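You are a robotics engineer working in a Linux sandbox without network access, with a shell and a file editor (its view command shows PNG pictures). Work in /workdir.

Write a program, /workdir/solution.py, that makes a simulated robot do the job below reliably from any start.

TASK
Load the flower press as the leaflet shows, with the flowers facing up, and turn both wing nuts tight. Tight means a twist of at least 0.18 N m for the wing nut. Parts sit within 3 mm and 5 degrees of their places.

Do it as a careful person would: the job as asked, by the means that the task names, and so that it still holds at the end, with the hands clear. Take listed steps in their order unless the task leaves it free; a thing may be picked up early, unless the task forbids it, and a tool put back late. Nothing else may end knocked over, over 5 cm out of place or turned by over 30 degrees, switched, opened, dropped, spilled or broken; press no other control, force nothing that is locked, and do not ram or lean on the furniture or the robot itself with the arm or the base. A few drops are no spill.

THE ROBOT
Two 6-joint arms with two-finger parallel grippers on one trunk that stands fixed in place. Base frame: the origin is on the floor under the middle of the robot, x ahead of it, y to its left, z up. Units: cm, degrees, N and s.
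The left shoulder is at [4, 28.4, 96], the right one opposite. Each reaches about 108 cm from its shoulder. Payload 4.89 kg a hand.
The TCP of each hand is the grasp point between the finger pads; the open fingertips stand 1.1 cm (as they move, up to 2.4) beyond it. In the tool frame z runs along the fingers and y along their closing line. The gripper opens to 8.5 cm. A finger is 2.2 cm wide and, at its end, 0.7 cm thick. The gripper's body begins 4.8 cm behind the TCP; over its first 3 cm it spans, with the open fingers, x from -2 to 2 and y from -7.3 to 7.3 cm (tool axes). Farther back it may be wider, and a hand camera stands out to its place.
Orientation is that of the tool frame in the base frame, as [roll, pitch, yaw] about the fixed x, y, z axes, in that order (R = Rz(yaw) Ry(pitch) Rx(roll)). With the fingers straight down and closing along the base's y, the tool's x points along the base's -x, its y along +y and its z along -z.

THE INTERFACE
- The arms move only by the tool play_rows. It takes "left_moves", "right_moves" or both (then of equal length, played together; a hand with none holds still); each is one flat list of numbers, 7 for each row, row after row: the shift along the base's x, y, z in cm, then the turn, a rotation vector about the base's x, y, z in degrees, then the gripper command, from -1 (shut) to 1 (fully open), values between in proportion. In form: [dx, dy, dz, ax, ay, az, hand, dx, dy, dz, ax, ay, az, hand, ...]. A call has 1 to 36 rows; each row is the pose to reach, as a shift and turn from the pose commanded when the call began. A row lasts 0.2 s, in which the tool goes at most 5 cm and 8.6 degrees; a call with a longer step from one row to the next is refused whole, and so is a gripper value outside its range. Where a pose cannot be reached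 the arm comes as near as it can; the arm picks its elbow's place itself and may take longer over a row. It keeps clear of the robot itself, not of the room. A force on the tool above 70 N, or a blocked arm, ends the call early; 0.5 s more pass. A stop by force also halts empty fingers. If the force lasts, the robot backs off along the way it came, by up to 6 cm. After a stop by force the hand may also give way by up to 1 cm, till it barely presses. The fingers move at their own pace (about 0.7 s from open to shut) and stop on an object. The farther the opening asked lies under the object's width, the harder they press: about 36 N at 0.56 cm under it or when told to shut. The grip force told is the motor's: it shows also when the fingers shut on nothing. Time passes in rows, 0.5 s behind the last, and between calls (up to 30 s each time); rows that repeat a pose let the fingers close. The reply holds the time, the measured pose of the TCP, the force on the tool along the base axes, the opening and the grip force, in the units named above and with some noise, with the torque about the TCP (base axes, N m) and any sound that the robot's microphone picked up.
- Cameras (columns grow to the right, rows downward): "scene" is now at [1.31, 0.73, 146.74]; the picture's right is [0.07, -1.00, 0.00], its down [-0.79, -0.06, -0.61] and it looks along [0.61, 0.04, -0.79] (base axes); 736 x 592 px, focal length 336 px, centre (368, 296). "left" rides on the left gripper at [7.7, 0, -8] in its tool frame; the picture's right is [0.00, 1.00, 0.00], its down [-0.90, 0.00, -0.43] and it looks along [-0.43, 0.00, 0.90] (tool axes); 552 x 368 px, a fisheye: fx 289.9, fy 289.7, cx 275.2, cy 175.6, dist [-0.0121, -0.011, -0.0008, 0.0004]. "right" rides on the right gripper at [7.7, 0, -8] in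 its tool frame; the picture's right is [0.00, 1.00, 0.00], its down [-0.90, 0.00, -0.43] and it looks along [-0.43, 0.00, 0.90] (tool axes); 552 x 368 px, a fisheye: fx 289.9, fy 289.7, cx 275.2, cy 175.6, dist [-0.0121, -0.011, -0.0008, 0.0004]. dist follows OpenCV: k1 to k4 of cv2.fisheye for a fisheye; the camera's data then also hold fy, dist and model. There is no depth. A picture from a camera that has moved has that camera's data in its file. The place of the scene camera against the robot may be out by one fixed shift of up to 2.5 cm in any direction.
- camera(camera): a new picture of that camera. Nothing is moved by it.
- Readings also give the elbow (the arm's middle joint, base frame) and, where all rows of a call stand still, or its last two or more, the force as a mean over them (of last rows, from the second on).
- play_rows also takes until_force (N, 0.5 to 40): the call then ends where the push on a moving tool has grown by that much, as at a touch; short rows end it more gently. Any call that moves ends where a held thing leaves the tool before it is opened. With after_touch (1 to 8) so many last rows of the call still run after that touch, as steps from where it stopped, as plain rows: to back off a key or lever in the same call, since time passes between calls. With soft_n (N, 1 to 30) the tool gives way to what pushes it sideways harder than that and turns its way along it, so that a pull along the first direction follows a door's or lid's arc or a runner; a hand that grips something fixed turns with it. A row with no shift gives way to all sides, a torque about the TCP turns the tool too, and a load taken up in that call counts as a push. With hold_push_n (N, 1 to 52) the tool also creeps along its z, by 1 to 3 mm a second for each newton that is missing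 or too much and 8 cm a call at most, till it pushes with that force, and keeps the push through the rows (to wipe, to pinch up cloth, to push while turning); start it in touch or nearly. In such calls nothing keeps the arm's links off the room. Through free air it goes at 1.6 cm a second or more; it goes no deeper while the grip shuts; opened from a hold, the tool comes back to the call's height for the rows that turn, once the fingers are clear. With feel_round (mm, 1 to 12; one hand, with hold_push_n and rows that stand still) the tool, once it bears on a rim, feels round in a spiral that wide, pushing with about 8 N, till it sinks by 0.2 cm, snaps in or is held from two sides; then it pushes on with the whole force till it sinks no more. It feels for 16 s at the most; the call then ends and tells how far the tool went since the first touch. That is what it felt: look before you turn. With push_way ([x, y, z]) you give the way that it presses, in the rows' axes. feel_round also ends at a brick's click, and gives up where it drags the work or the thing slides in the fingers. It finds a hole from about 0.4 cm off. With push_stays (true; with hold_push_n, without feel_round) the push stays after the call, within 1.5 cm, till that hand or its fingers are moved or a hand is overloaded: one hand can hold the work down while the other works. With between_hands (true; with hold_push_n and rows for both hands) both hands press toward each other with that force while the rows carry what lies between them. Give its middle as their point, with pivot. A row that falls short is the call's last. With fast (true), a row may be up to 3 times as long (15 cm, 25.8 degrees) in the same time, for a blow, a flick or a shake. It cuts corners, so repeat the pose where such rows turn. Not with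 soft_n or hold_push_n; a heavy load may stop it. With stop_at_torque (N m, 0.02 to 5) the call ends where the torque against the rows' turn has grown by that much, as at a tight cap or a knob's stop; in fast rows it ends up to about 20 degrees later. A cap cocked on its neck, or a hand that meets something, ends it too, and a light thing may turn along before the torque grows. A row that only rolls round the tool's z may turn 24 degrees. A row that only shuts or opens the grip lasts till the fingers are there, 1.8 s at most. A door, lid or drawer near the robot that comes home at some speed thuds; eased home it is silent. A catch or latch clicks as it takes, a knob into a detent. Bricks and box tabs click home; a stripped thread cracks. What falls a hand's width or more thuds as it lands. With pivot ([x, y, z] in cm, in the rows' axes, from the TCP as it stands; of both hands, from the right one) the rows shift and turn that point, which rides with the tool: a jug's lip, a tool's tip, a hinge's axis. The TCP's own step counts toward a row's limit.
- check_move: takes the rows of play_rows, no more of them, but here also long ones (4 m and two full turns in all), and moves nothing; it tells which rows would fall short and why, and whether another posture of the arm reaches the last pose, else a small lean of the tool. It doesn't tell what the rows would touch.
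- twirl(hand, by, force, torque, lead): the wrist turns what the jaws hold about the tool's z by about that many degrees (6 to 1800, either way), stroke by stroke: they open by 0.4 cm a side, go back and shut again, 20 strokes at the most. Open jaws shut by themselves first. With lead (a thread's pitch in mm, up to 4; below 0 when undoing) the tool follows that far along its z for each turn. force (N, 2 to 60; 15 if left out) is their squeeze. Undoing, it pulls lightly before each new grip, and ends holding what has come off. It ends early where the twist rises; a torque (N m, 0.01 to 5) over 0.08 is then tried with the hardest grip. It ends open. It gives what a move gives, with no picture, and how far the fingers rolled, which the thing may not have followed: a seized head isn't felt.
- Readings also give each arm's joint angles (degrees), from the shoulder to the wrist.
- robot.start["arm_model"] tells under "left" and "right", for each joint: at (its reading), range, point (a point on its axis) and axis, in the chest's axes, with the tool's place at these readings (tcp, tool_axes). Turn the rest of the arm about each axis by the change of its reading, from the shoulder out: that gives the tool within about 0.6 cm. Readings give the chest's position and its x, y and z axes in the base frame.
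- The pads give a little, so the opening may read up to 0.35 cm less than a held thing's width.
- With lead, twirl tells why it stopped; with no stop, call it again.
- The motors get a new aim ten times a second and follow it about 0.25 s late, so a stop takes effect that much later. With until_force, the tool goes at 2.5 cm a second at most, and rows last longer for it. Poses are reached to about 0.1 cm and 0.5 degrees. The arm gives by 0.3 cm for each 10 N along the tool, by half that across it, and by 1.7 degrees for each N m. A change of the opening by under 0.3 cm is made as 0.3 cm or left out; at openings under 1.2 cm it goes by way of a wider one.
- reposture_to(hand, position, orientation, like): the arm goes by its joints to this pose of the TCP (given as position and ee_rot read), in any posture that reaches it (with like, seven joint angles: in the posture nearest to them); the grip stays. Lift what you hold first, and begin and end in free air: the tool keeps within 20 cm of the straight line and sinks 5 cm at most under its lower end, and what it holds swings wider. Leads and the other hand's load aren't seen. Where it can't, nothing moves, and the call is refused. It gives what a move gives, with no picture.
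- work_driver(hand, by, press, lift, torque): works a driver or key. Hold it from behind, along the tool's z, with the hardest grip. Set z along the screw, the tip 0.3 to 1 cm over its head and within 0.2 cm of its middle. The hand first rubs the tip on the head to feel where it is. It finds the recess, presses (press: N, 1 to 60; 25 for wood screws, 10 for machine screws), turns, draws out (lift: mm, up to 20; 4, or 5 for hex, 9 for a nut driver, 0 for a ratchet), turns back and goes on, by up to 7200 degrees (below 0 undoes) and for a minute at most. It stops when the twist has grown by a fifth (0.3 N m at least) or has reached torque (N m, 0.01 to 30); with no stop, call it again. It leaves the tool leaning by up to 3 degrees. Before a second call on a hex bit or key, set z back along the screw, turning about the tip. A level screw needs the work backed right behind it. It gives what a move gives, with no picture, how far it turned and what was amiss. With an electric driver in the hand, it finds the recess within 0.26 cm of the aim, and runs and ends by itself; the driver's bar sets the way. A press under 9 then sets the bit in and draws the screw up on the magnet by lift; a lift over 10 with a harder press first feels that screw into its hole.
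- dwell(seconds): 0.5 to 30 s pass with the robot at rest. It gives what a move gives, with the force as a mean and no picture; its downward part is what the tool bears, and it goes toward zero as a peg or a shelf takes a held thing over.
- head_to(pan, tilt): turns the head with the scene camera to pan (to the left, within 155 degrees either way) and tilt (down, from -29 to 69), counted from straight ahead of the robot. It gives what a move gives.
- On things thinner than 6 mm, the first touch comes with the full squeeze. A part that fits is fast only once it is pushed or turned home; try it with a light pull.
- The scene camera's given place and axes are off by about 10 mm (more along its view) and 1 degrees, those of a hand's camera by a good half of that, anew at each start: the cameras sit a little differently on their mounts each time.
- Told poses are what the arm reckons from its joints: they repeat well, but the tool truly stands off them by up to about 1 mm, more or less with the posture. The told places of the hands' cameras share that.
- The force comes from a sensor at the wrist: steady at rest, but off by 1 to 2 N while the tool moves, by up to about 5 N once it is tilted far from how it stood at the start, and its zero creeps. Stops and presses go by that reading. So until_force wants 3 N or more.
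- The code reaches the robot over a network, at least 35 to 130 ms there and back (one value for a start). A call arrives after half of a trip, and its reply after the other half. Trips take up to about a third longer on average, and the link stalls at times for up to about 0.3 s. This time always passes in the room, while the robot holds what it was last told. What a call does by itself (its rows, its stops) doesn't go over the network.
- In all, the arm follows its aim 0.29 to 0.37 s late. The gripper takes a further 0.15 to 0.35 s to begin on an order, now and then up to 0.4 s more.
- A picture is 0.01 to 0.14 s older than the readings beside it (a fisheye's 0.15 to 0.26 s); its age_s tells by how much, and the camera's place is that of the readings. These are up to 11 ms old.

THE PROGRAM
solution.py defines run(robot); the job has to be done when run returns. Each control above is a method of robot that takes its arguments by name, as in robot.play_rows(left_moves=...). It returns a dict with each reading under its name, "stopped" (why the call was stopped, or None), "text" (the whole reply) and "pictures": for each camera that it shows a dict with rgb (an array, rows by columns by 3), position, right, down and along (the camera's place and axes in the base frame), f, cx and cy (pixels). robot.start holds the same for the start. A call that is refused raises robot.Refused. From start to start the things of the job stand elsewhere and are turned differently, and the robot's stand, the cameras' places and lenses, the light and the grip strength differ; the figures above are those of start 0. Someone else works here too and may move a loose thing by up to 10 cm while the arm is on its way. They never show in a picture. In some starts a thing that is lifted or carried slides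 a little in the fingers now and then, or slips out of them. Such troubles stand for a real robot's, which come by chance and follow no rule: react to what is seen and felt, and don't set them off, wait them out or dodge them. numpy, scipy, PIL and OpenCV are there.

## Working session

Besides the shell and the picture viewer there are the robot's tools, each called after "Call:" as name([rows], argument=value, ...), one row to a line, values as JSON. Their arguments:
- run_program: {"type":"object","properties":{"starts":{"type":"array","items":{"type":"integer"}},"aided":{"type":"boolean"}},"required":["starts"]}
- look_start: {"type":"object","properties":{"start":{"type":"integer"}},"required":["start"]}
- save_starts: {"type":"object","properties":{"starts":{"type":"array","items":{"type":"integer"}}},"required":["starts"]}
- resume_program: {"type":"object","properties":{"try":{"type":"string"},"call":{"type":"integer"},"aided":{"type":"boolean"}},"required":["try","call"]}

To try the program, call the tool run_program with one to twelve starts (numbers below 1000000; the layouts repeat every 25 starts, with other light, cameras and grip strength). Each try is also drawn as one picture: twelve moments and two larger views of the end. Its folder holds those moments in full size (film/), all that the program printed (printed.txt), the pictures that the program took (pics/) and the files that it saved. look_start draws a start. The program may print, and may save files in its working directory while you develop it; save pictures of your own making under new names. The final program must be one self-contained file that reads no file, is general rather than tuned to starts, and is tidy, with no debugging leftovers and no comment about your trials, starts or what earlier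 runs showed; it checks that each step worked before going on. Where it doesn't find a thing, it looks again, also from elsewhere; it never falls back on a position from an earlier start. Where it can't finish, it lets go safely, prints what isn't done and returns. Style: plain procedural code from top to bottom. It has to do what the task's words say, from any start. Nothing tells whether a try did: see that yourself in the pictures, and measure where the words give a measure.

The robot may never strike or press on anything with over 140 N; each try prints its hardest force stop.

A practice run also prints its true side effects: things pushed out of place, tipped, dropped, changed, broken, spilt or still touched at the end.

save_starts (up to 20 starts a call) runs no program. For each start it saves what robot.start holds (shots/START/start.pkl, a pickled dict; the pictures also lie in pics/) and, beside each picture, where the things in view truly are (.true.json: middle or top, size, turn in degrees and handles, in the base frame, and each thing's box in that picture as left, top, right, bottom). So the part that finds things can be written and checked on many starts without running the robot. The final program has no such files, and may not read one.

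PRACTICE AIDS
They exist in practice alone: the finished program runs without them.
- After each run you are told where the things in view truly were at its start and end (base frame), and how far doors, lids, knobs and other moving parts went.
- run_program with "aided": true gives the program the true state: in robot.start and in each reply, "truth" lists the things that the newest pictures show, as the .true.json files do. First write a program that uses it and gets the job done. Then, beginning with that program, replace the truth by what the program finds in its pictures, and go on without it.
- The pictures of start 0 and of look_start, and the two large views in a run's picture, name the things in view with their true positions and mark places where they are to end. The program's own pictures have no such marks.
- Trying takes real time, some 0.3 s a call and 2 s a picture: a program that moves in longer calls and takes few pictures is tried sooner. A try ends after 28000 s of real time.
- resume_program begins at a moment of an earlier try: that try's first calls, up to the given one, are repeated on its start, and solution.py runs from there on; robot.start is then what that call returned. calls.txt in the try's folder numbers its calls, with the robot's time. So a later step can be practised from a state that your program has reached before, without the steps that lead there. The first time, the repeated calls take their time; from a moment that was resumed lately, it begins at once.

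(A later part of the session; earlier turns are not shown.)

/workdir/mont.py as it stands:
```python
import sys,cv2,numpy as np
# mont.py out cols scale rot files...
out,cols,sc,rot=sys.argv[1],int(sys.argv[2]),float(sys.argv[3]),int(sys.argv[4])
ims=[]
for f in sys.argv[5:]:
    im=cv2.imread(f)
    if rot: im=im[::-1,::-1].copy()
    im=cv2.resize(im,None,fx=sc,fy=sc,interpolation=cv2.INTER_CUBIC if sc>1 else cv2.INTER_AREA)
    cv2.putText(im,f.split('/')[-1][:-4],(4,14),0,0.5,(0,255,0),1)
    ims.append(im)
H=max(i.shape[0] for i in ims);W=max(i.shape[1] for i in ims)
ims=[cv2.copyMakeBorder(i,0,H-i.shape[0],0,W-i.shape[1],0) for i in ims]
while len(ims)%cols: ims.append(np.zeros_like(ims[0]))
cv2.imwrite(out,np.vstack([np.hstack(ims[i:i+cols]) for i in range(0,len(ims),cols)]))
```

Call:
run_program(starts=[18])

```text
start 18: the program ran to its end; ended at 93 s after 72 calls; force stops 0; side effects: none; picture: runs/005_start18/film.png
truly, at the start (base frame, cm): press base middle [49.0, -38.0, 78.2], turned -90.0 degrees; pink flower blotter middle [39.9, -11.5, 76.2], turned -90.0 degrees; plain blotter middle [48.3, -11.5, 76.2], turned -90.0 degrees; blue flower blotter middle [48.3, -64.5, 76.2], turned -90.0 degrees; plain blotter middle [31.5, -11.5, 76.2], turned -90.0 degrees; yellow flower blotter middle [56.7, -11.5, 76.3], turned -90.0 degrees; plain blotter middle [56.7, -64.5, 76.3], turned -90.0 degrees; press plate middle [39.9, -64.5, 76.6], turned -90.0 degrees; washer middle [32.0, -60.5, 75.9], turned -90.0 degrees; washer middle [32.0, -68.5, 75.9], turned -90.0 degrees; wing nut middle [35.8, -39.1, 75.7], turned -2.0 degrees; wing nut middle [40.5, -33.6, 75.8], turned 28.0 degrees; flower press leaflet middle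 [73.5, -46.0, 87.4], turned -90.0 degrees; cling film box middle [85.4, -0.5, 93.2], turned -180.0 degrees; stencil wallet middle [85.0, -14.5, 90.7], turned -180.0 degrees; baking paper roll middle [86.5, -5.5, 88.8], turned -180.0 degrees
truly, at the end (base frame, cm): press base middle [49.0, -38.0, 78.2], turned -90.0 degrees; pink flower blotter middle [39.9, -11.5, 76.2], turned -90.0 degrees; plain blotter middle [48.3, -11.5, 76.2], turned -90.0 degrees; blue flower blotter middle [48.3, -64.5, 76.2], turned -90.0 degrees; plain blotter middle [31.5, -11.5, 76.2], turned -90.0 degrees; yellow flower blotter middle [56.7, -11.5, 76.3], turned -90.0 degrees; plain blotter middle [56.7, -64.5, 76.3], turned -90.0 degrees; press plate middle [39.9, -64.5, 76.6], turned -90.0 degrees; washer middle [32.0, -60.5, 75.9], turned -90.0 degrees; washer middle [32.0, -68.5, 75.9], turned -90.0 degrees; wing nut middle [35.8, -39.1, 75.7], turned -2.0 degrees; wing nut middle [40.5, -33.6, 75.8], turned 28.0 degrees; flower pressing board middle [44.0, -38.0, 75.1], turned -90.0 degrees; grey silicone mat middle [52.8, -40.2, 74.1], turned 180.0 degrees; flower press leaflet middle [73.5, -46.0, 87.4], turned -90.0 degrees; olive craft mat middle [80.5, -30.7, 74.0], turned 180.0 degrees
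1 8.52 0.1
0.5 6.44 0.1
0.3 5.53 0.0
0 4.23 0.0
-0.3 3.04 0.0
-0.6 1.72 0.2
-1 0.0 21.6
clock: 90.4
left_position: [44.99, 14.99, 104.92]
left_ee_rot: [180.0, 0.0, -180.0]
left_force: [-0.1, 0.2, 0.5]
left_mean force: [-0.07, 0.19, 0.54]
left_ft_torque: [-0.02, -0.01, 0.01]
left_gripper_width: 8.52
left_gripper_force: 0.0
left_joint angles: [18.3, -3.5, 0.0, 107.2, 103.7, 90.0, 18.3]
left_elbow: [3.3, 42.09, 138.41]
right_position: [45.98, -29.98, 90.01]
right_ee_rot: [-179.8, 0.0, 180.0]
right_force: [0.3, 0.2, 0.0]
right_mean force: [0.4, 0.15, 0.26]
right_ft_torque: [-0.02, 0.05, -0.03]
right_gripper_width: 0.0
right_gripper_force: 21.6
right_joint angles: [-1.9, -1.6, 0.0, 129.9, 128.3, 90.2, -1.8]
right_elbow: [4.78, -41.31, 138.5]
chest position: [-0.01, 0.0, 96.02]
chest axes: [[1.0, 0.0, 0.0], [0.0, 1.0, 0.0], [0.0, 0.0, 1.0]]
head pan, tilt: [-31.5, 54.8]
clock: 91.6
left_position: [44.99, 14.99, 104.92]
left_ee_rot: [180.0, 0.0, -180.0]
left_force: [-0.1, 0.3, 0.7]
left_mean force: [-0.07, 0.17, 0.51]
left_ft_torque: [-0.04, 0.0, 0.01]
left_gripper_width: 8.52
left_gripper_force: 0.1
left_joint angles: [18.3, -3.5, 0.0, 107.2, 103.7, 90.0, 18.3]
left_elbow: [3.3, 42.09, 138.41]
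right_position: [45.98, -29.98, 90.01]
right_ee_rot: [-179.8, 0.0, 180.0]
right_force: [0.3, 0.0, 0.4]
right_mean force: [0.38, 0.14, 0.23]
right_ft_torque: [0.0, 0.04, -0.02]
right_gripper_width: 0.0
right_gripper_force: 21.9
right_joint angles: [-1.9, -1.6, 0.0, 129.9, 128.3, 90.2, -1.8]
right_elbow: [4.78, -41.31, 138.5]
chest position: [-0.01, 0.0, 96.02]
chest axes: [[1.0, 0.0, 0.0], [0.0, 1.0, 0.0], [0.0, 0.0, 1.0]]
head pan, tilt: [-31.5, 54.8]
clock: 93.2
left_position: [44.99, 14.99, 104.92]
left_ee_rot: [180.0, 0.0, -180.0]
left_force: [0.0, 0.3, 0.6]
left_mean force: [-0.06, 0.19, 0.51]
left_ft_torque: [-0.02, 0.02, 0.01]
left_gripper_width: 8.52
left_gripper_force: 0.1
left_joint angles: [18.3, -3.5, 0.0, 107.2, 103.7, 90.0, 18.3]
left_elbow: [3.3, 42.09, 138.41]
right_position: [45.98, -29.98, 90.01]
right_ee_rot: [-179.8, 0.0, 180.0]
right_force: [0.4, 0.1, 0.1]
right_mean force: [0.41, 0.12, 0.2]
right_ft_torque: [-0.02, 0.05, -0.02]
right_gripper_width: 0.0
right_gripper_force: 21.4
right_joint angles: [-1.9, -1.6, 0.0, 129.9, 128.3, 90.2, -1.8]
right_elbow: [4.78, -41.31, 138.5]
chest position: [-0.01, 0.0, 96.02]
chest axes: [[1.0, 0.0, 0.0], [0.0, 1.0, 0.0], [0.0, 0.0, 1.0]]
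head pan, tilt: [-31.5, 54.8]
```

```bash
cd /workdir; d=runs/005_start18; python3 mont.py m.png 4 0.8 1 $d/c0[0-9].png $d/c1[0-9].png;  python3 mont.py m2.png 3 1.1 1 $d/bolt?.png $d/g1.png $d/g0.3.png $d/g-1.png
python3 - <<'E'
import cv2,numpy as np
d='runs/005_start18/'
a=cv2.imread(d+'bolt0.png')[0:100,225:325];b=cv2.imread(d+'bolt1.png')[0:100,225:325];c=cv2.imread(d+'bolt2.png')[150:290,225:325]
c=cv2.resize(c,None,fx=5,fy=5,interpolation=cv2.INTER_CUBIC)[::-1,::-1]
cv2.imwrite('m3.png',np.hstack([cv2.resize(x,(700,700),interpolation=cv2.INTER_CUBIC) for x in (a,b)]+[c]))
E
```

```text
(no output)
```

View /workdir/m2.png

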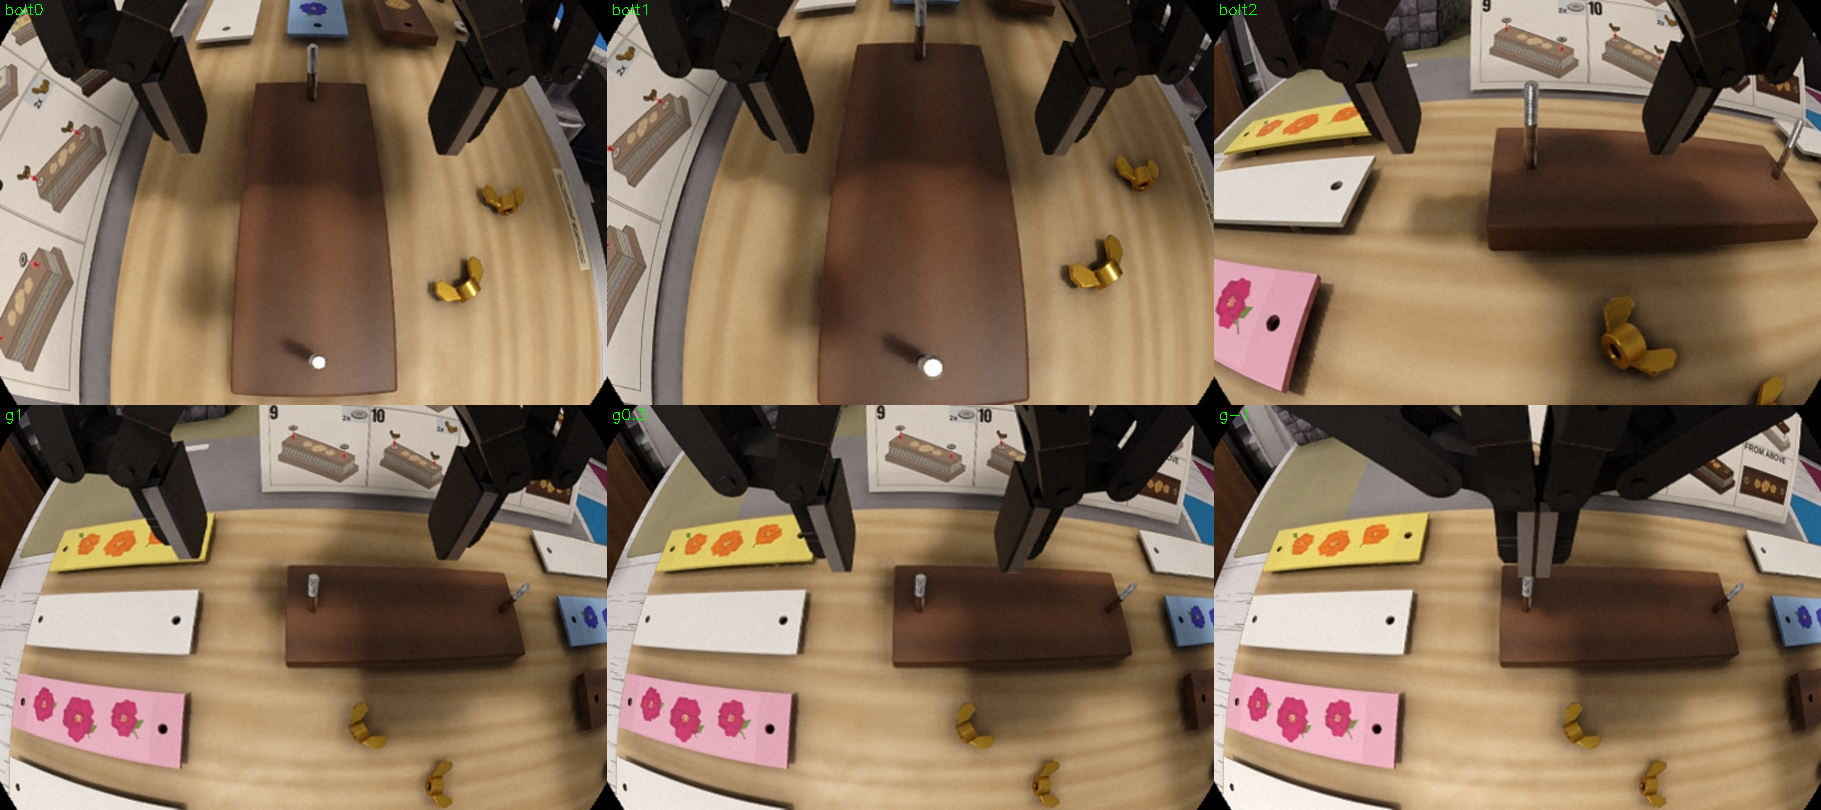

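View /workdir/m3.png

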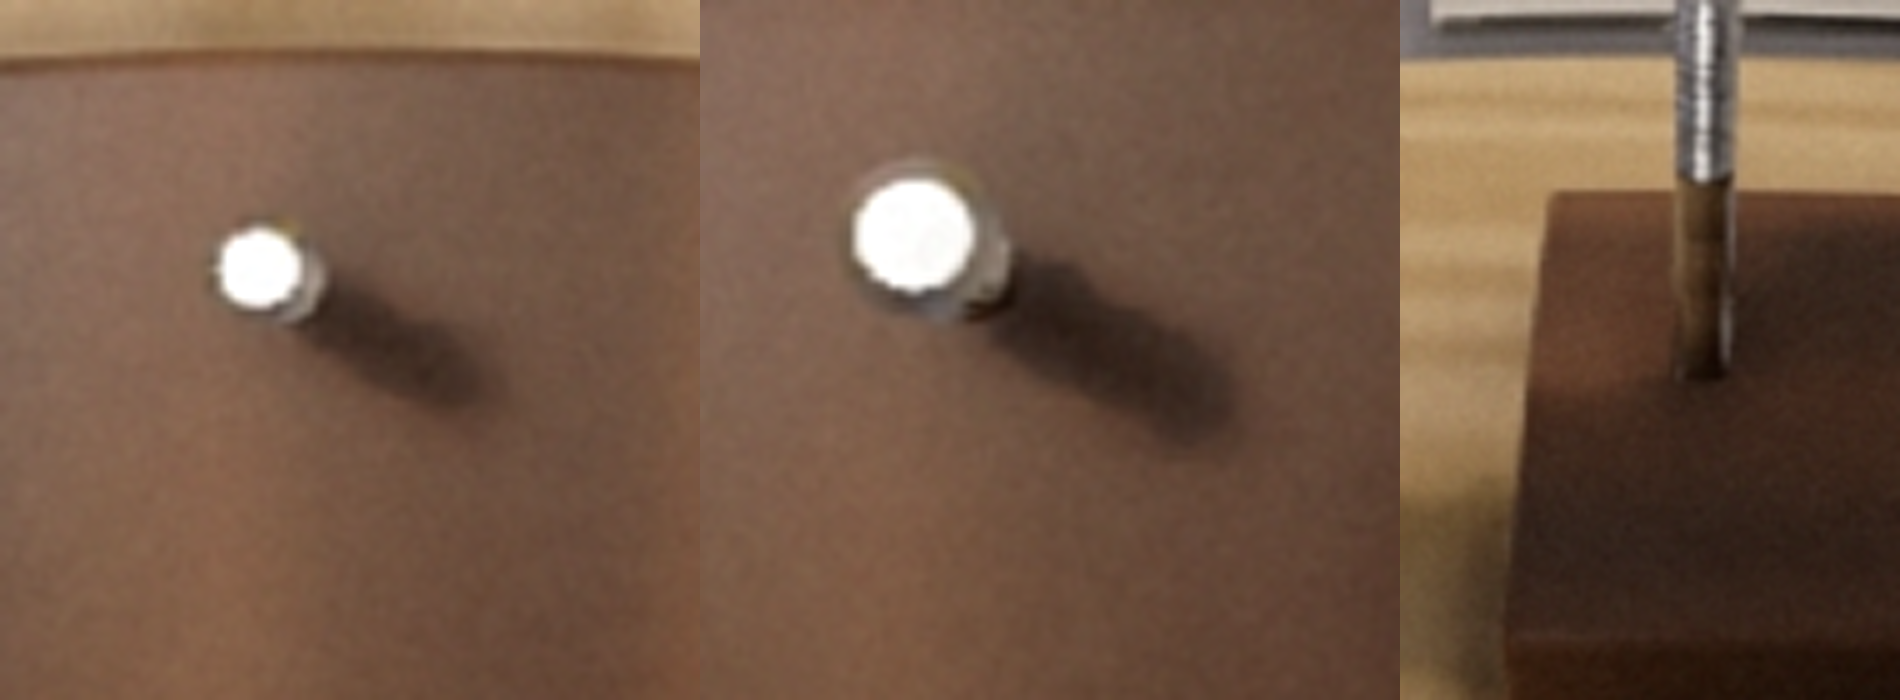

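```bash
cd /workdir; cat > cam0.py <<'E'
import numpy as np, cv2, pickle, json, glob
from scipy.spatial.transform import Rotation as Rot
from scipy.optimize import least_squares
from scipy import ndimage as ndi
def view(pic,cal=np.zeros(6)):
    R=np.array([pic['right'],pic['down'],pic['along']],float).T
    u,_,vt=np.linalg.svd(R); R=u@vt
    v=dict(pic); v['R0']=R; v['p0']=np.array(pic['position'],float)
    v['img']=pic['rgb'].astype(np.float32)
    return recal(v,cal)
def recal(v,cal):
    v=dict(v); v['p']=v['p0']+v['R0']@cal[:3]; v['R']=v['R0']@Rot.from_rotvec(cal[3:6],degrees=True).as_matrix(); return v
def project(v,P):
    c=(np.asarray(P,float)-v['p'])@v['R']
    r=np.hypot(c[...,0],c[...,1])+1e-12
    if 'dist' in v:
        t=np.arctan2(r,c[...,2]); k=v['dist']; t2=t*t
        s=t*(1+t2*(k[0]+t2*(k[1]+t2*(k[2]+t2*k[3]))))/r
    else: s=1/np.maximum(c[...,2],1e-6)
    return np.stack([v['cx']+v['f']*s*c[...,0],v['cy']+v.get('fy',v['f'])*s*c[...,1]],-1)
def rays(v,uv):
    uv=np.asarray(uv,float)
    x=(uv[...,0]-v['cx'])/v['f']; y=(uv[...,1]-v['cy'])/v.get('fy',v['f']); r=np.hypot(x,y)+1e-12
    if 'dist' in v:
        k=v['dist']; t=r.copy()
        for _ in range(8):
            t2=t*t; t=r/(1+t2*(k[0]+t2*(k[1]+t2*(k[2]+t2*k[3]))))
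    else: t=np.arctan(r)
    return np.stack([np.sin(t)*x/r,np.sin(t)*y/r,np.cos(t)],-1)@v['R'].T
def onplane(v,uv,z):
    d=rays(v,uv); return v['p']+d*((z-v['p'][2])/d[...,2:3])
def sample(v,P,key='img'):
    uv=project(v,P).astype(np.float32); sh=uv.shape[:-1]
    uv=uv.reshape(-1,sh[-1],2)
    o=cv2.remap(v[key],uv[...,0],uv[...,1],cv2.INTER_LINEAR,borderValue=(np.nan,)*3)
    return o.reshape(*sh,-1)
def ortho(v,c,z,w,h,res,yaw=0):
    a=np.radians(yaw); ex=np.array([np.cos(a),np.sin(a),0]); ey=np.array([-np.sin(a),np.cos(a),0])
    xs=np.arange(-w/2,w/2+1e-6,res); ys=np.arange(h/2,-h/2-1e-6,-res)
    P=np.array([c[0],c[1],z])+xs[None,:,None]*ex+ys[:,None,None]*ey
    return sample(v,P),P
def load(f):
    r=pickle.load(open(f,'rb')); return list(r['pictures'].values())[0]
E
cat > cal1.py <<'E'
from cam0 import *
import sys
d='runs/005_start18/'
V=[view(load(f)) for f in sorted(glob.glob(d+'c??.pkl'))]
cs=[(39.9,-11.5,76.4),(48.3,-11.5,76.4),(31.5,-11.5,76.4),(56.7,-11.5,76.5),(48.3,-64.5,76.4),(56.7,-64.5,76.5)]
H=np.array([[x,y+s*8,z] for x,y,z in cs for s in(-1,1)])
def hole(v,c,search):
    o,P=ortho(v,c,c[2],2*search+1.4,2*search+1.4,0.03)
    g=o.mean(-1)
    if np.isnan(g).any(): return
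    yy,xx=np.mgrid[-22:23,-22:23]*0.03; rr=np.hypot(xx,yy)
    ki=(rr<0.3)*1.;ko=((rr>0.45)&(rr<0.65))*1.
    a=cv2.filter2D(g,-1,ki/ki.sum());b=cv2.filter2D(g,-1,ko/ko.sum());s=np.sqrt(np.maximum(cv2.filter2D(g*g,-1,ko/ko.sum())-b*b,0))
    sc=((b-a-2*s)/(b+10))[22:-22,22:-22]; i,j=np.unravel_index(sc.argmax(),sc.shape)
    if sc.max()<0.25: return
    c=P[i+22,j+22].copy()
    an=np.arange(32)*np.pi/16; U=np.stack([np.cos(an),np.sin(an),0*an],-1); rs=np.arange(0.1,0.65,0.01)
    for it in range(3):
        g=sample(v,c+U[:,None]*rs[None,:,None]).mean(-1)
        top=np.median(g[:,-6:]); lo=g[:,8:].min(1)
        th=(top+lo)/2
        k=np.array([np.max(np.nonzero(gi<t)[0],initial=0) for gi,t in zip(g,th)]).clip(0,len(rs)-2)
        ii=np.arange(32); r=rs[k]+0.01*(th-g[ii,k])/(g[ii,k+1]-g[ii,k]+1e-6)
        A=np.c_[U[:,:2],np.ones(32)]; x=np.linalg.lstsq(A,r,rcond=None)[0]; c[:2]+=x[:2]
    return c,x[2],np.std(r-A@x)
cal=np.zeros(6)
for it,search in enumerate((1.5,0.4)):
    obs=[]
    for i,v in enumerate(V):
        v=recal(v,cal)
        for j,h in enumerate(H):
            if np.linalg.norm(h-v['p'])>34: continue
            r=hole(v,h,search)
            if r and r[2]<0.03: obs.append((i,j,project(v,r[0]),r[1],np.linalg.norm(h-v['p'])))
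    def res(x):
        W=[recal(v,x[:6]) for v in V]; P=x[6:].reshape(-1,3)
        return np.concatenate([project(W[i],P[j])-uv for i,j,uv,_,_ in obs]+[(P-H).ravel()*0.05])
    s=least_squares(res,np.r_[cal,H.ravel()],loss='soft_l1',f_scale=0.5); cal=s.x[:6]; H=s.x[6:].reshape(-1,3)
    e=s.fun[:2*len(obs)].reshape(-1,2)
    print(len(obs),'cal',cal.round(3),'rms',np.sqrt((e**2).mean()),np.median(abs(e)),'radius',np.median([o[3] for o in obs]))
    print('sd',(np.sqrt(np.diag(np.linalg.inv(s.jac.T@s.jac)))[:6]*0.3).round(3))
for j,h in enumerate(H): print(h.round(3),sum(o[1]==j for o in obs))
for i in range(len(V)):
    m=[k for k,o in enumerate(obs) if o[0]==i]
    if m: print(i,len(m),e[m].mean(0).round(2),e[m].std(0).round(2))
np.save('cal18.npy',cal)
E
python3 cal1.py
```

```text
54 cal [0.554 0.242 0.401 0.209 0.224 0.032] rms 0.21909275837905787 0.13300183113415898 radius 0.37242001421852333
sd [0.019 0.023 0.024 0.058 0.05  0.035]
57 cal [0.548 0.249 0.395 0.221 0.237 0.031] rms 0.21844500628561486 0.12835529727644257 radius 0.3662685481279002
sd [0.017 0.022 0.024 0.056 0.042 0.035]
[ 39.881 -19.469  76.443] 5
[39.9 -3.5 76.4] 0
[ 48.286 -19.449  76.454] 4
[48.3 -3.5 76.4] 0
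[ 31.489 -19.464  76.405] 2
[31.5 -3.5 76.4] 0
[ 56.666 -19.464  76.525] 3
[56.7 -3.5 76.5] 0
[ 48.299 -72.538  76.465] 11
[ 48.292 -56.514  76.455] 14
[ 56.73  -72.546  76.483] 8
[ 56.704 -56.506  76.487] 10
0 4 [0.06 0.02] [0.09 0.1 ]
1 5 [0.05 0.27] [0.21 0.16]
2 1 [0.06 0.13] [0. 0.]
5 4 [-0.12  0.14] [0.16 0.11]
7 3 [ 0.04 -0.07] [0.15 0.07]
8 3 [ 0.01 -0.15] [0.11 0.16]
11 3 [-0.1   0.26] [0.17 0.13]
12 3 [ 0.36 -0.4 ] [0.09 0.07]
13 4 [-0.22 -0.12] [0.07 0.04]
14 4 [-0.1   0.13] [0.06 0.09]
15 3 [-0.07  0.09] [0.14 0.13]
16 4 [ 0.35 -0.04] [0.07 0.07]
17 4 [-0.02  0.03] [0.1  0.09]
18 3 [ 0.09 -0.25] [0.06 0.14]
19 3 [ 0.18 -0.1 ] [0.14 0.06]
20 3 [-0.37  0.07] [0.22 0.15]
21 3 [-0.16 -0.06] [0.35 0.07]
```

```bash
cd /workdir; cat > geo1.py <<'E'
from cam0 import *
cal=np.load('cal18.npy'); d='runs/005_start18/'
def vplane(v,c,ex,w,h,res):
    ex=np.array(ex,float); xs=np.arange(-w/2,w/2+1e-6,res); zs=np.arange(h/2,-h/2-1e-6,-res)
    P=np.array(c)+xs[None,:,None]*ex+zs[:,None,None]*np.array([0,0,1.]); return sample(v,P)
def grid(o,res,step=0.5):
    o=np.nan_to_num(o).clip(0,255).astype(np.uint8)[:,:,::-1].copy(); h,w=o.shape[:2]
    for k in range(-40,41):
        for l in range(-40,41):
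            x=int(round((w-1)/2+k*step/res)); y=int(round((h-1)/2+l*step/res))
            if 0<=x<w and 0<=y<h: cv2.circle(o,(x,y),2 if (k or l) else 4,(0,255,0) if k%2==0 and l%2==0 else (255,255,0),-1)
    return o
if __name__=='__main__':
    v=view(load(d+'bolt2.pkl'),cal); print(v['p'])
    a=grid(vplane(v,[49,-30,79],[0,-1,0],3,6,0.01),0.01)
    b=grid(vplane(v,[45,-30,77],[0,-1,0],6,6,0.01),0.01)
    v=view(load(d+'bolt1.pkl'),cal); print(v['p'])
    c=grid(ortho(v,[49,-30],81.3,2,2,1/300,-90)[0],1/300,0.1)
    v=view(load(d+'c04.pkl'),cal); print(v['p'])
    e=grid(ortho(v,[35.8,-39.1],75.7,5,5,1/120,-90)[0],1/120)
    cv2.imwrite('m.png',np.hstack([a,b,c,e]))
E
python3 geo1.py
```

```text
[ 36.43610955 -29.42173709  86.31913193]
[ 49.50786675 -30.37536881  88.78034416]
[ 49.46872851 -38.05413782  96.6087028 ]
```

View /workdir/m.png

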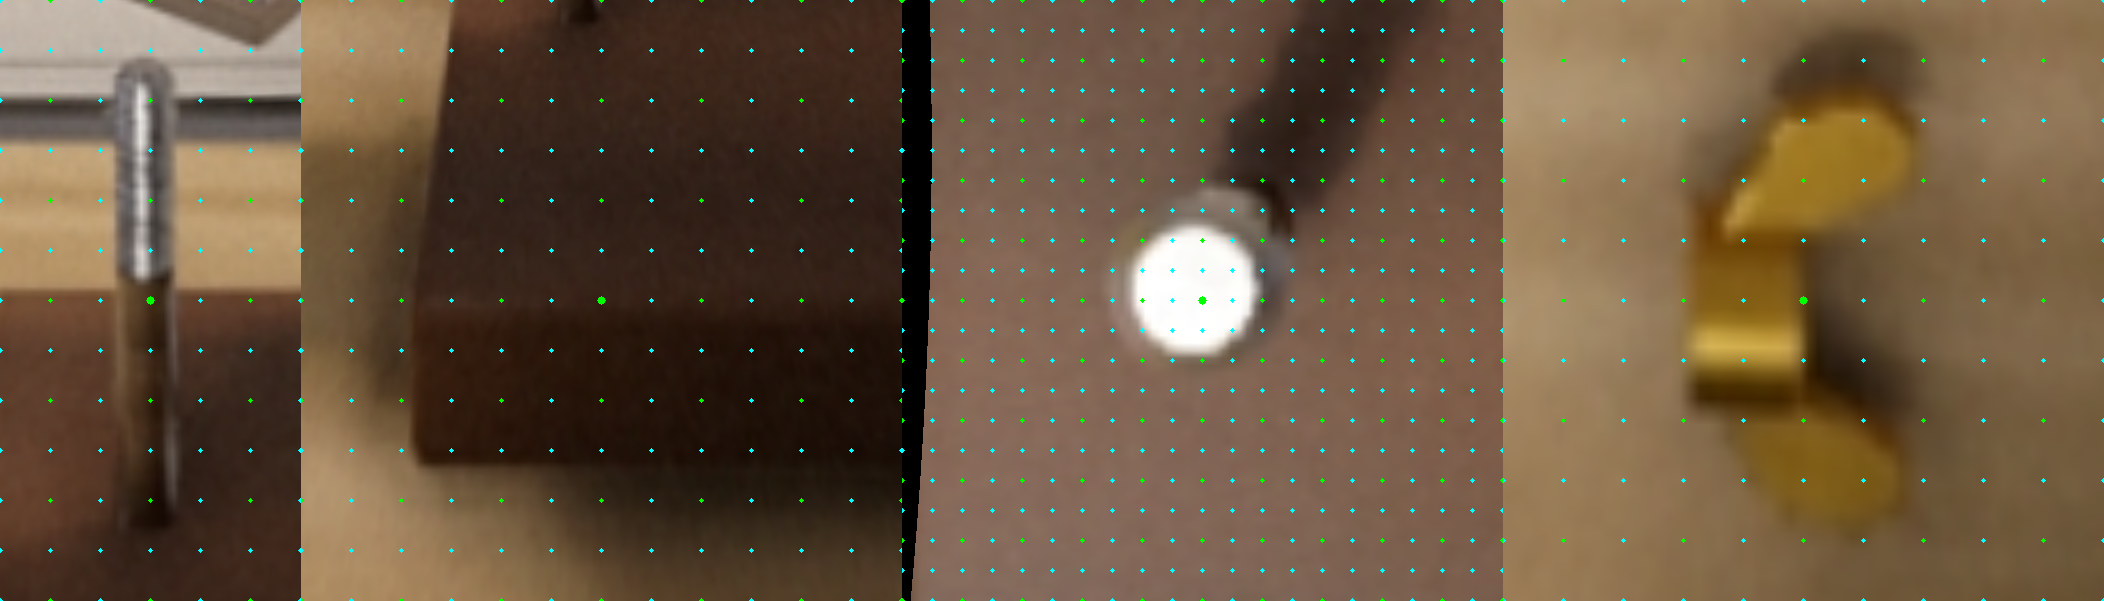

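```bash
cd /workdir; cat > lib1.py <<'E'
import numpy as np, cv2, pickle, json
from scipy.spatial.transform import Rotation as Rot
class S: pass
def init(robot):
    S.robot=robot; S.last=robot.start; S.grip={h:robot.start[h+'_gripper_width']/4.25-1 if h+'_gripper_width' in robot.start else 1 for h in ('left','right')}
    S.grip={h:min(1,g) for h,g in S.grip.items()}
    if 'right_position' not in S.last: S.last=robot.dwell(seconds=0.5)
def down(yaw,tilt=0):
    return Rot.from_euler('z',yaw,degrees=True)*Rot.from_euler('y',-tilt,degrees=True)*Rot.from_euler('xyz',[180,0,180],degrees=True)
def pose(h): return np.array(S.last[h+'_position'],float),Rot.from_euler('xyz',S.last[h+'_ee_rot'],degrees=True)
def tip(w): return 1.1+0.935*(np.sqrt(5.715**2-(w/2-0.49)**2)-4.30)
def move(h,p=None,R=None,w=None,step=4.0,astep=8.0,extra=1,**kw):
    p0,R0=pose(h)
    p=p0 if p is None else np.array(p,float); R=R0 if R is None else R
    if w is not None: S.grip[h]=float(np.clip(w/4.25-1,-1,1))
    rv=(R*R0.inv()).as_rotvec(degrees=True); d=p-p0
    n=max(1,int(np.ceil(max(np.linalg.norm(d)/step,np.linalg.norm(rv)/astep))))
    rows=[]
    for i in list(range(1,n+1))+[n]*extra: rows+=[*(d*i/n),*(rv*i/n),S.grip[h]]
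    r=S.robot.play_rows(**{h+'_moves':[float(x) for x in rows]},**kw)
    S.last=r
    if r['stopped']: print('STOP',r['stopped'])
    return r
def fine(h,p,R,n=2):
    for i in range(n+1):
        p0,R0=pose(h); e=np.array(p)-p0; a=(R*R0.inv()).as_rotvec(degrees=True)
        print('   fine',e.round(2),a.round(2))
        if i==n or (np.abs(e).max()<0.025 and np.abs(a).max()<0.11): break
        move(h,p,R)
def show(h,tag=''):
    r=S.last; print(tag,r[h+'_position'],r[h+'_ee_rot'],'F',r[h+'_force'],'T',r[h+'_ft_torque'],'w',r[h+'_gripper_width'],r[h+'_gripper_force'],[l for l in r['text'].split('\n') if not l.startswith(('left','right','chest','head','clock'))])
def truth(*names):
    for t in S.last.get('truth',[]):
        if any(n in t['name'] for n in names): print('   T',t['name'],t['centre'],t['yaw'],t['tilt'],t['foot_top_z'])
def snap(h,name,*names):
    r=S.robot.camera(camera=h)
    pickle.dump(r,open(name+'.pkl','wb'))
    cv2.imwrite(name+'.png',r['pictures'][h]['rgb'][:,:,::-1])
    for t in r.get('truth',[]):
        if any(n in t['name'] for n in names): print('   T',t['name'],t['centre'],t['yaw'],t['tilt'],t['foot_top_z'])
    return r
E
cat lib1.py > solution.py; cat >> solution.py <<'E'
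def run(robot):
    init(robot); h='right'
    move('left',[40,35,105])
    R=down(-90)
    move(h,[40,-28,90],R)
    for w in (8.5,5.4,3.6,2.2):
        move(h,[36,-48,79],R,w=w,extra=3); move(h,[36,-48,75.5],R,step=0.15,until_force=3); show(h,f'touch {w} {tip(w):.2f}'); move(h,[36,-48,80],R)
    z=77.0
    parts=[(39.88,-11.47,76.0,0.4),(48.29,-11.45,76.0,0.4),(48.3,-64.52,76.05,0.4),(31.49,-11.46,76.0,0.4),(56.67,-11.46,76.1,0.4),(56.71,-64.52,76.1,0.4),(39.9,-64.5,76.0,1.2)]
    move(h,[36,-48,86],R)
    for k,(x,y,zb,t) in enumerate(parts):
        move(h,[x,y,86],R,w=7)
        g=tip(5.4)-0.2
        move(h,[x,y,zb+g],R); fine(h,[x,y,zb+g],R)
        move(h,w=5.1,extra=2); show(h,'grip')
        move(h,[x,y,86],R); show(h,'lift')
        move(h,[49,-38,86],R); move(h,[49,-38,81.6+g],R); fine(h,[49,-38,81.6+g],R)
        snap(h,f'over{k}')
        move(h,[49,-38,80.6+g],R,step=0.1,until_force=3); show(h,'in')
        if S.last['stopped']: snap(h,f'stuck{k}'); return
        move(h,[49,-38,z+g-0.2],R,step=0.3,until_force=3); show(h,f'down {z+g:.2f}')
        move(h,w=6.6,extra=1); show(h,'open')
        move(h,[49,-38,86],R)
        snap(h,f'put{k}',)
        z+=t
    for k,(x,y) in enumerate([(32,-60.5),(32,-68.5)]):
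        R=down(0)
        move(h,[x,y,86],R,w=4)
        g=tip(2.2)-0.2
        move(h,[x,y,75.8+g],R); fine(h,[x,y,75.8+g],R)
        move(h,w=1.9,extra=2); show(h,'grip')
        move(h,[x,y,86],R); show(h,'lift')
        y=(-30,-46)[k]
        move(h,[49,y,86],R); move(h,[49,y,81.6+g],R); fine(h,[49,y,81.6+g],R)
        snap(h,f'wover{k}')
        move(h,[49,y,z+g-0.2],R,step=0.1,until_force=3); show(h,f'down {z+g:.2f}')
        move(h,w=3.2,extra=1); show(h,'open')
        move(h,[49,y,86],R)
        snap(h,f'wput{k}',)
    move(h,[44,-38,86],R,w=8.5); snap(h,'end','blotter','plate','washer','base')
    move(h,[44,-38,86],R)
E
```

```text
(no output)
```

Call:
run_program(starts=[18], aided=true)

```text
start 18: the program ran to its end; ended at 79 s after 43 calls; force stops 0; side effects: fp card0 is still touched; picture: runs/006_start18/film.png
truly, at the start (base frame, cm): press base middle [49.0, -38.0, 78.2], turned -90.0 degrees; pink flower blotter middle [39.9, -11.5, 76.2], turned -90.0 degrees; plain blotter middle [48.3, -11.5, 76.2], turned -90.0 degrees; blue flower blotter middle [48.3, -64.5, 76.2], turned -90.0 degrees; plain blotter middle [31.5, -11.5, 76.2], turned -90.0 degrees; yellow flower blotter middle [56.7, -11.5, 76.3], turned -90.0 degrees; plain blotter middle [56.7, -64.5, 76.3], turned -90.0 degrees; press plate middle [39.9, -64.5, 76.6], turned -90.0 degrees; washer middle [32.0, -60.5, 75.9], turned -90.0 degrees; washer middle [32.0, -68.5, 75.9], turned -90.0 degrees; wing nut middle [35.8, -39.1, 75.7], turned -2.0 degrees; wing nut middle [40.5, -33.6, 75.8], turned 28.0 degrees; flower press leaflet middle [73.5, -46.0, 87.4], turned -90.0 degrees; cling film box middle [85.4, -0.5, 93.2], turned -180.0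 degrees; stencil wallet middle [85.0, -14.5, 90.7], turned -180.0 degrees; baking paper roll middle [86.5, -5.5, 88.8], turned -180.0 degrees
truly, at the end (base frame, cm): press base middle [49.0, -38.0, 78.2], turned -90.0 degrees; pink flower blotter middle [48.9, -38.0, 77.0], turned -90.0 degrees; plain blotter middle [48.8, -38.0, 81.4], turned -90.0 degrees; blue flower blotter middle [48.3, -64.5, 76.2], turned -90.0 degrees; plain blotter middle [31.5, -11.5, 76.2], turned -90.0 degrees; yellow flower blotter middle [56.7, -11.5, 76.3], turned -90.0 degrees; plain blotter middle [56.7, -64.5, 76.3], turned -90.0 degrees; press plate middle [39.9, -64.5, 76.6], turned -90.0 degrees; washer middle [32.0, -60.5, 75.9], turned -90.0 degrees; wing nut middle [35.6, -39.1, 75.7], turned -2.0 degrees; wing nut middle [40.3, -33.7, 75.7], turned 28.0 degrees; flower pressing board middle [44.0, -38.0, 75.1], turned -90.0 degrees; grey silicone mat middle [52.8, -40.3, 74.1], turned 180.0 degrees; flower press leaflet middle [73.5, -46.0, 87.4], turned -90.0 degrees; olive craft mat middle [80.5, -30.7, 74.0], turned -180.0 degrees; stencil wallet middle [85.0, -14.5, 90.7], turned -180.0 degrees
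by as much as was asked; the commanded pose now lies on the row's line, as far along as the tool got"]
STOP stopped in row 13 (right hand): the force on the tool changed by as much as was asked; the commanded pose now lies on the row's line, as far along as the tool got
touch 2.2 2.39 [36.02, -48.02, 77.45] [-179.9, 0.1, 90.1] F [0.7, 0.2, 0.8] T [-0.02, 0.1, 0.02] w 2.24 0.1 ["stopped in row 13 (right hand): the force on the tool changed by as much as was asked; the commanded pose now lies on the row's line, as far along as the tool got"]
   fine [-0.12  0.1   0.04] [ 0.2 -0.1  0. ]
   fine [ 0.08 -0.01  0.03] [-0.2  0.1  0. ]
   fine [-0.06 -0.06 -0.06] [-0.2  0.1  0. ]
grip [39.92, -11.41, 77.91] [179.9, 0.0, 90.0] F [0.7, -0.2, 2.0] T [-0.03, 0.14, -0.01] w 5.41 18.8 []
lift [39.86, -11.52, 85.95] [179.9, -0.2, 90.0] F [1.2, 0.0, -0.3] T [0.02, 0.18, -0.03] w 5.41 19.0 []
   fine [ 0.   -0.04 -0.  ] [ 0.2 -0.1  0. ]
   fine [ 0.   -0.03 -0.01] [-0.3  0.2  0. ]
   fine [ 0.   -0.04 -0.  ] [ 0.2 -0.1  0. ]
in [48.97, -38.05, 82.49] [-179.9, 0.2, 90.0] F [0.6, 0.0, 0.6] T [-0.01, 0.08, 0.0] w 5.41 18.6 []
STOP stopped in row 14 (right hand): the force on the tool changed by as much as was asked; the commanded pose now lies on the row's line, as far along as the tool got
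down 78.81 [49.01, -37.97, 78.94] [179.9, -0.3, 90.0] F [1.4, 0.5, 1.7] T [-0.07, 0.17, 0.02] w 5.41 18.7 ["stopped in row 14 (right hand): the force on the tool changed by as much as was asked; the commanded pose now lies on the row's line, as far along as the tool got"]
open [49.01, -37.97, 78.94] [179.9, -0.3, 90.0] F [1.2, 0.3, 1.3] T [-0.05, 0.17, 0.02] w 6.6 0.1 []
   fine [-0.01  0.    0.03] [0.  0.1 0. ]
   fine [-0.02  0.    0.01] [0.  0.1 0. ]
grip [48.31, -11.45, 77.81] [179.8, 0.0, 90.0] F [0.9, 0.0, 1.2] T [0.01, 0.11, 0.0] w 5.41 18.5 []
lift [48.29, -11.48, 86.06] [-179.7, 0.0, 90.0] F [0.7, 0.5, 0.0] T [-0.06, 0.09, -0.01] w 5.41 19.3 []
   fine [ 0.06 -0.04  0.04] [0. 0. 0.]
   fine [-0.02  0.07 -0.01] [0. 0. 0.]
   fine [-0.07 -0.02 -0.01] [0. 0. 0.]
STOP stopped in row 7 (right hand): the force on the tool changed by as much as was asked; the commanded pose now lies on the row's line, as far along as the tool got
in [48.95, -38.0, 83.02] [180.0, 0.0, 90.0] F [2.2, 0.5, 0.8] T [-0.06, 0.22, 0.03] w 5.41 19.1 ["stopped in row 7 (right hand): the force on the tool changed by as much as was asked; the commanded pose now lies on the row's line, as far along as the tool got"]
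```

```bash
cd /workdir; d=runs/006_start18; grep touch $d/printed.txt | cut -c1-110; python3 mont.py m.png 2 1.5 1 $d/over0.png $d/put0.png $d/over1.png $d/stuck1.png
```

```text
touch 8.5 1.10 [36.05, -48.0, 76.14] [180.0, 0.1, 90.1] F [-0.1, 0.5, 1.9] T [-0.04, 0.06, 0.01] w 8.52 0.3 ["
touch 5.4 2.01 [36.06, -47.99, 77.04] [179.8, -0.3, 90.1] F [0.0, 0.8, 3.4] T [-0.06, 0.08, 0.01] w 5.44 0.2 [
touch 3.6 2.28 [36.01, -48.02, 77.33] [-179.9, 0.1, 89.6] F [0.6, 0.2, 3.0] T [0.09, 0.11, 0.01] w 3.64 0.0 ["
touch 2.2 2.39 [36.02, -48.02, 77.45] [-179.9, 0.1, 90.1] F [0.7, 0.2, 0.8] T [-0.02, 0.1, 0.02] w 2.24 0.1 ["
```

View /workdir/m.png

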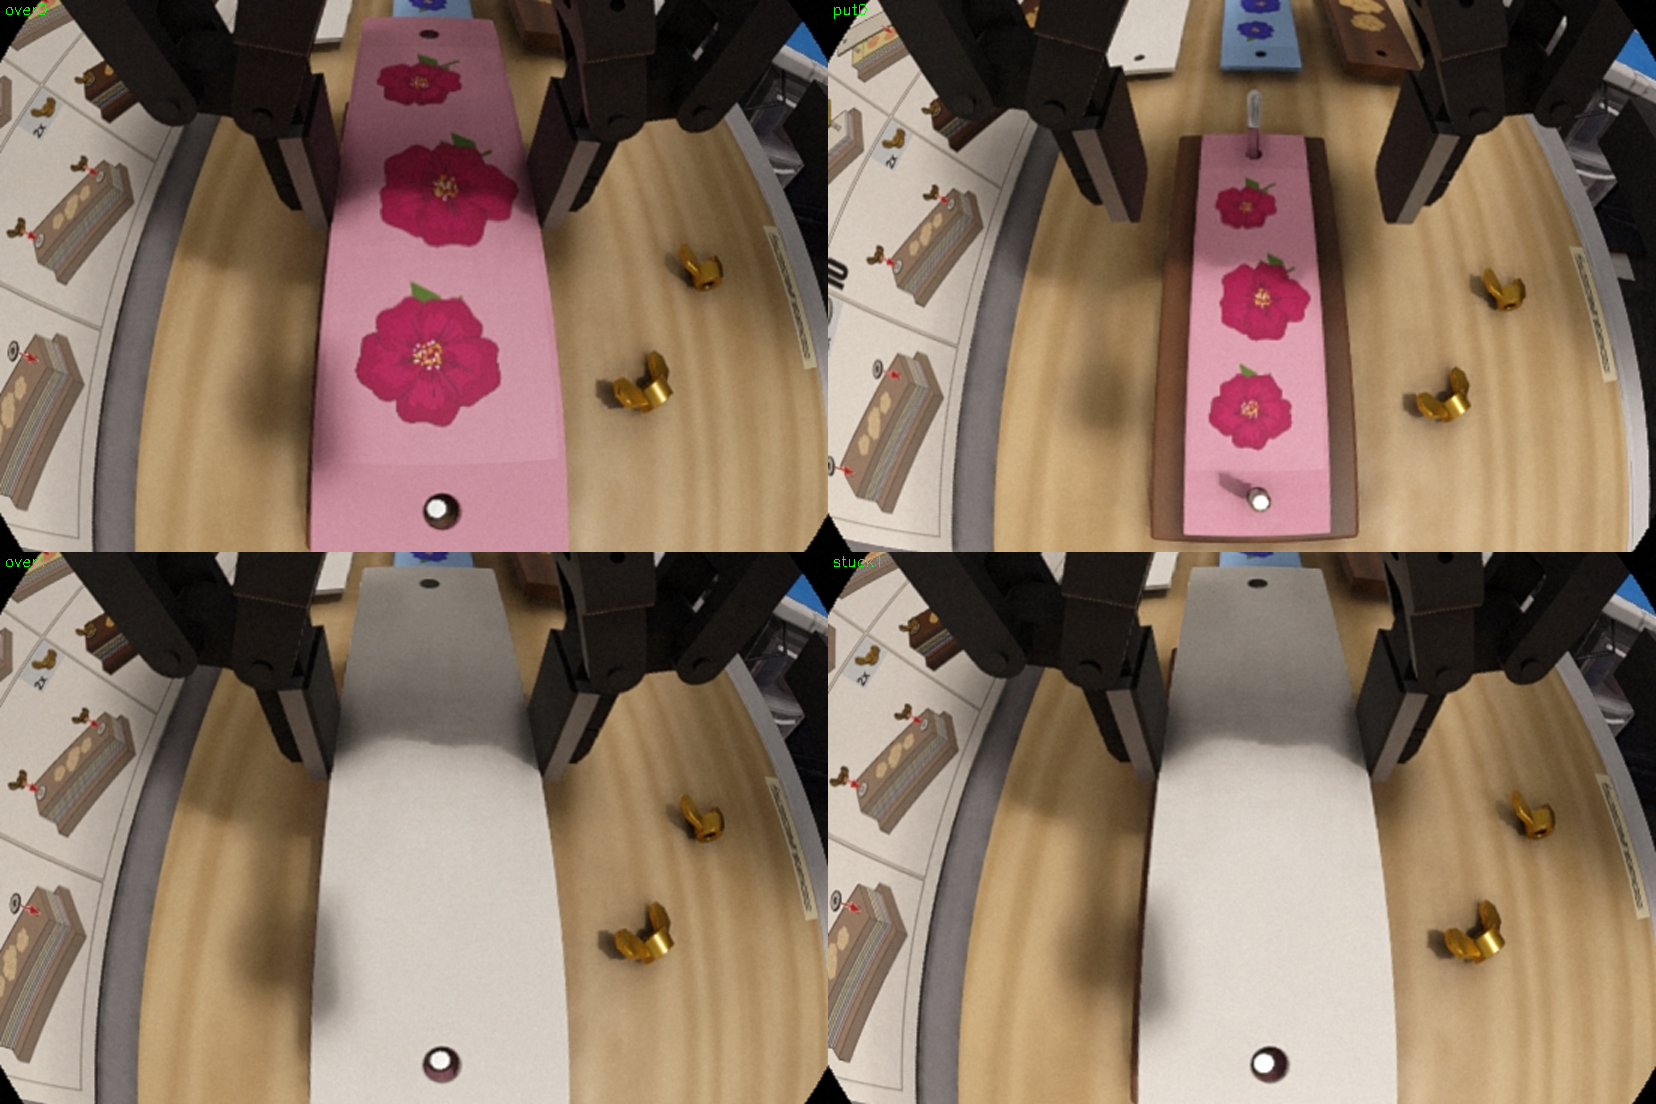

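```bash
cd /workdir; cat lib1.py > solution.py; cat >> solution.py <<'E'
def run(robot):
    init(robot); h='right'
    R=down(-90); P=np.array([49,-38,86.])
    move(h,P,R)
    def pr(t):
        p,Rm=pose(h); print(t,(p-P).round(2),(Rm*R.inv()).as_rotvec(degrees=True).round(1))
    def raw(d,n=1,extra=1):
        rows=[]
        for i in list(range(1,n+1))+[n]*extra: rows+=[float(x) for x in np.array(d)*i/n]+[1.0]
        S.last=robot.play_rows(right_moves=rows)
    pr('a')
    for i in range(3): S.last=robot.dwell(seconds=0.5); pr('dwell')
    for i in range(3): raw([0]*6); pr('zero')
    for i in range(8): raw([0.03,0,0,0,0,0]); pr('x+')
    for i in range(8): raw([-0.03,0,0,0,0,0]); pr('x-')
    for i in range(6): raw([0,0.03,0,0,0,0]); pr('y+')
    for i in range(6): raw([0,-0.03,0,0,0,0]); pr('y-')
    for i in range(8): raw([0,0,-0.15,0,0,0]); pr('z-')
    raw([0,0,1.2,0,0,0]); pr('z+')
    for i in range(4):
        raw([0,0,2,0,0,0],2); raw([0,0,-2,0,0,0],4); pr('updown')
    for i in range(3):
        raw([0,0,2,0,0,0],2); raw([0,0,-2,0,0,0],20); pr('updown slow')
    for i in range(3):
        raw([3,3,0,0,0,0],2); raw([-3,-3,0,0,0,0],4); pr('side')
E
```

```text
(no output)
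```

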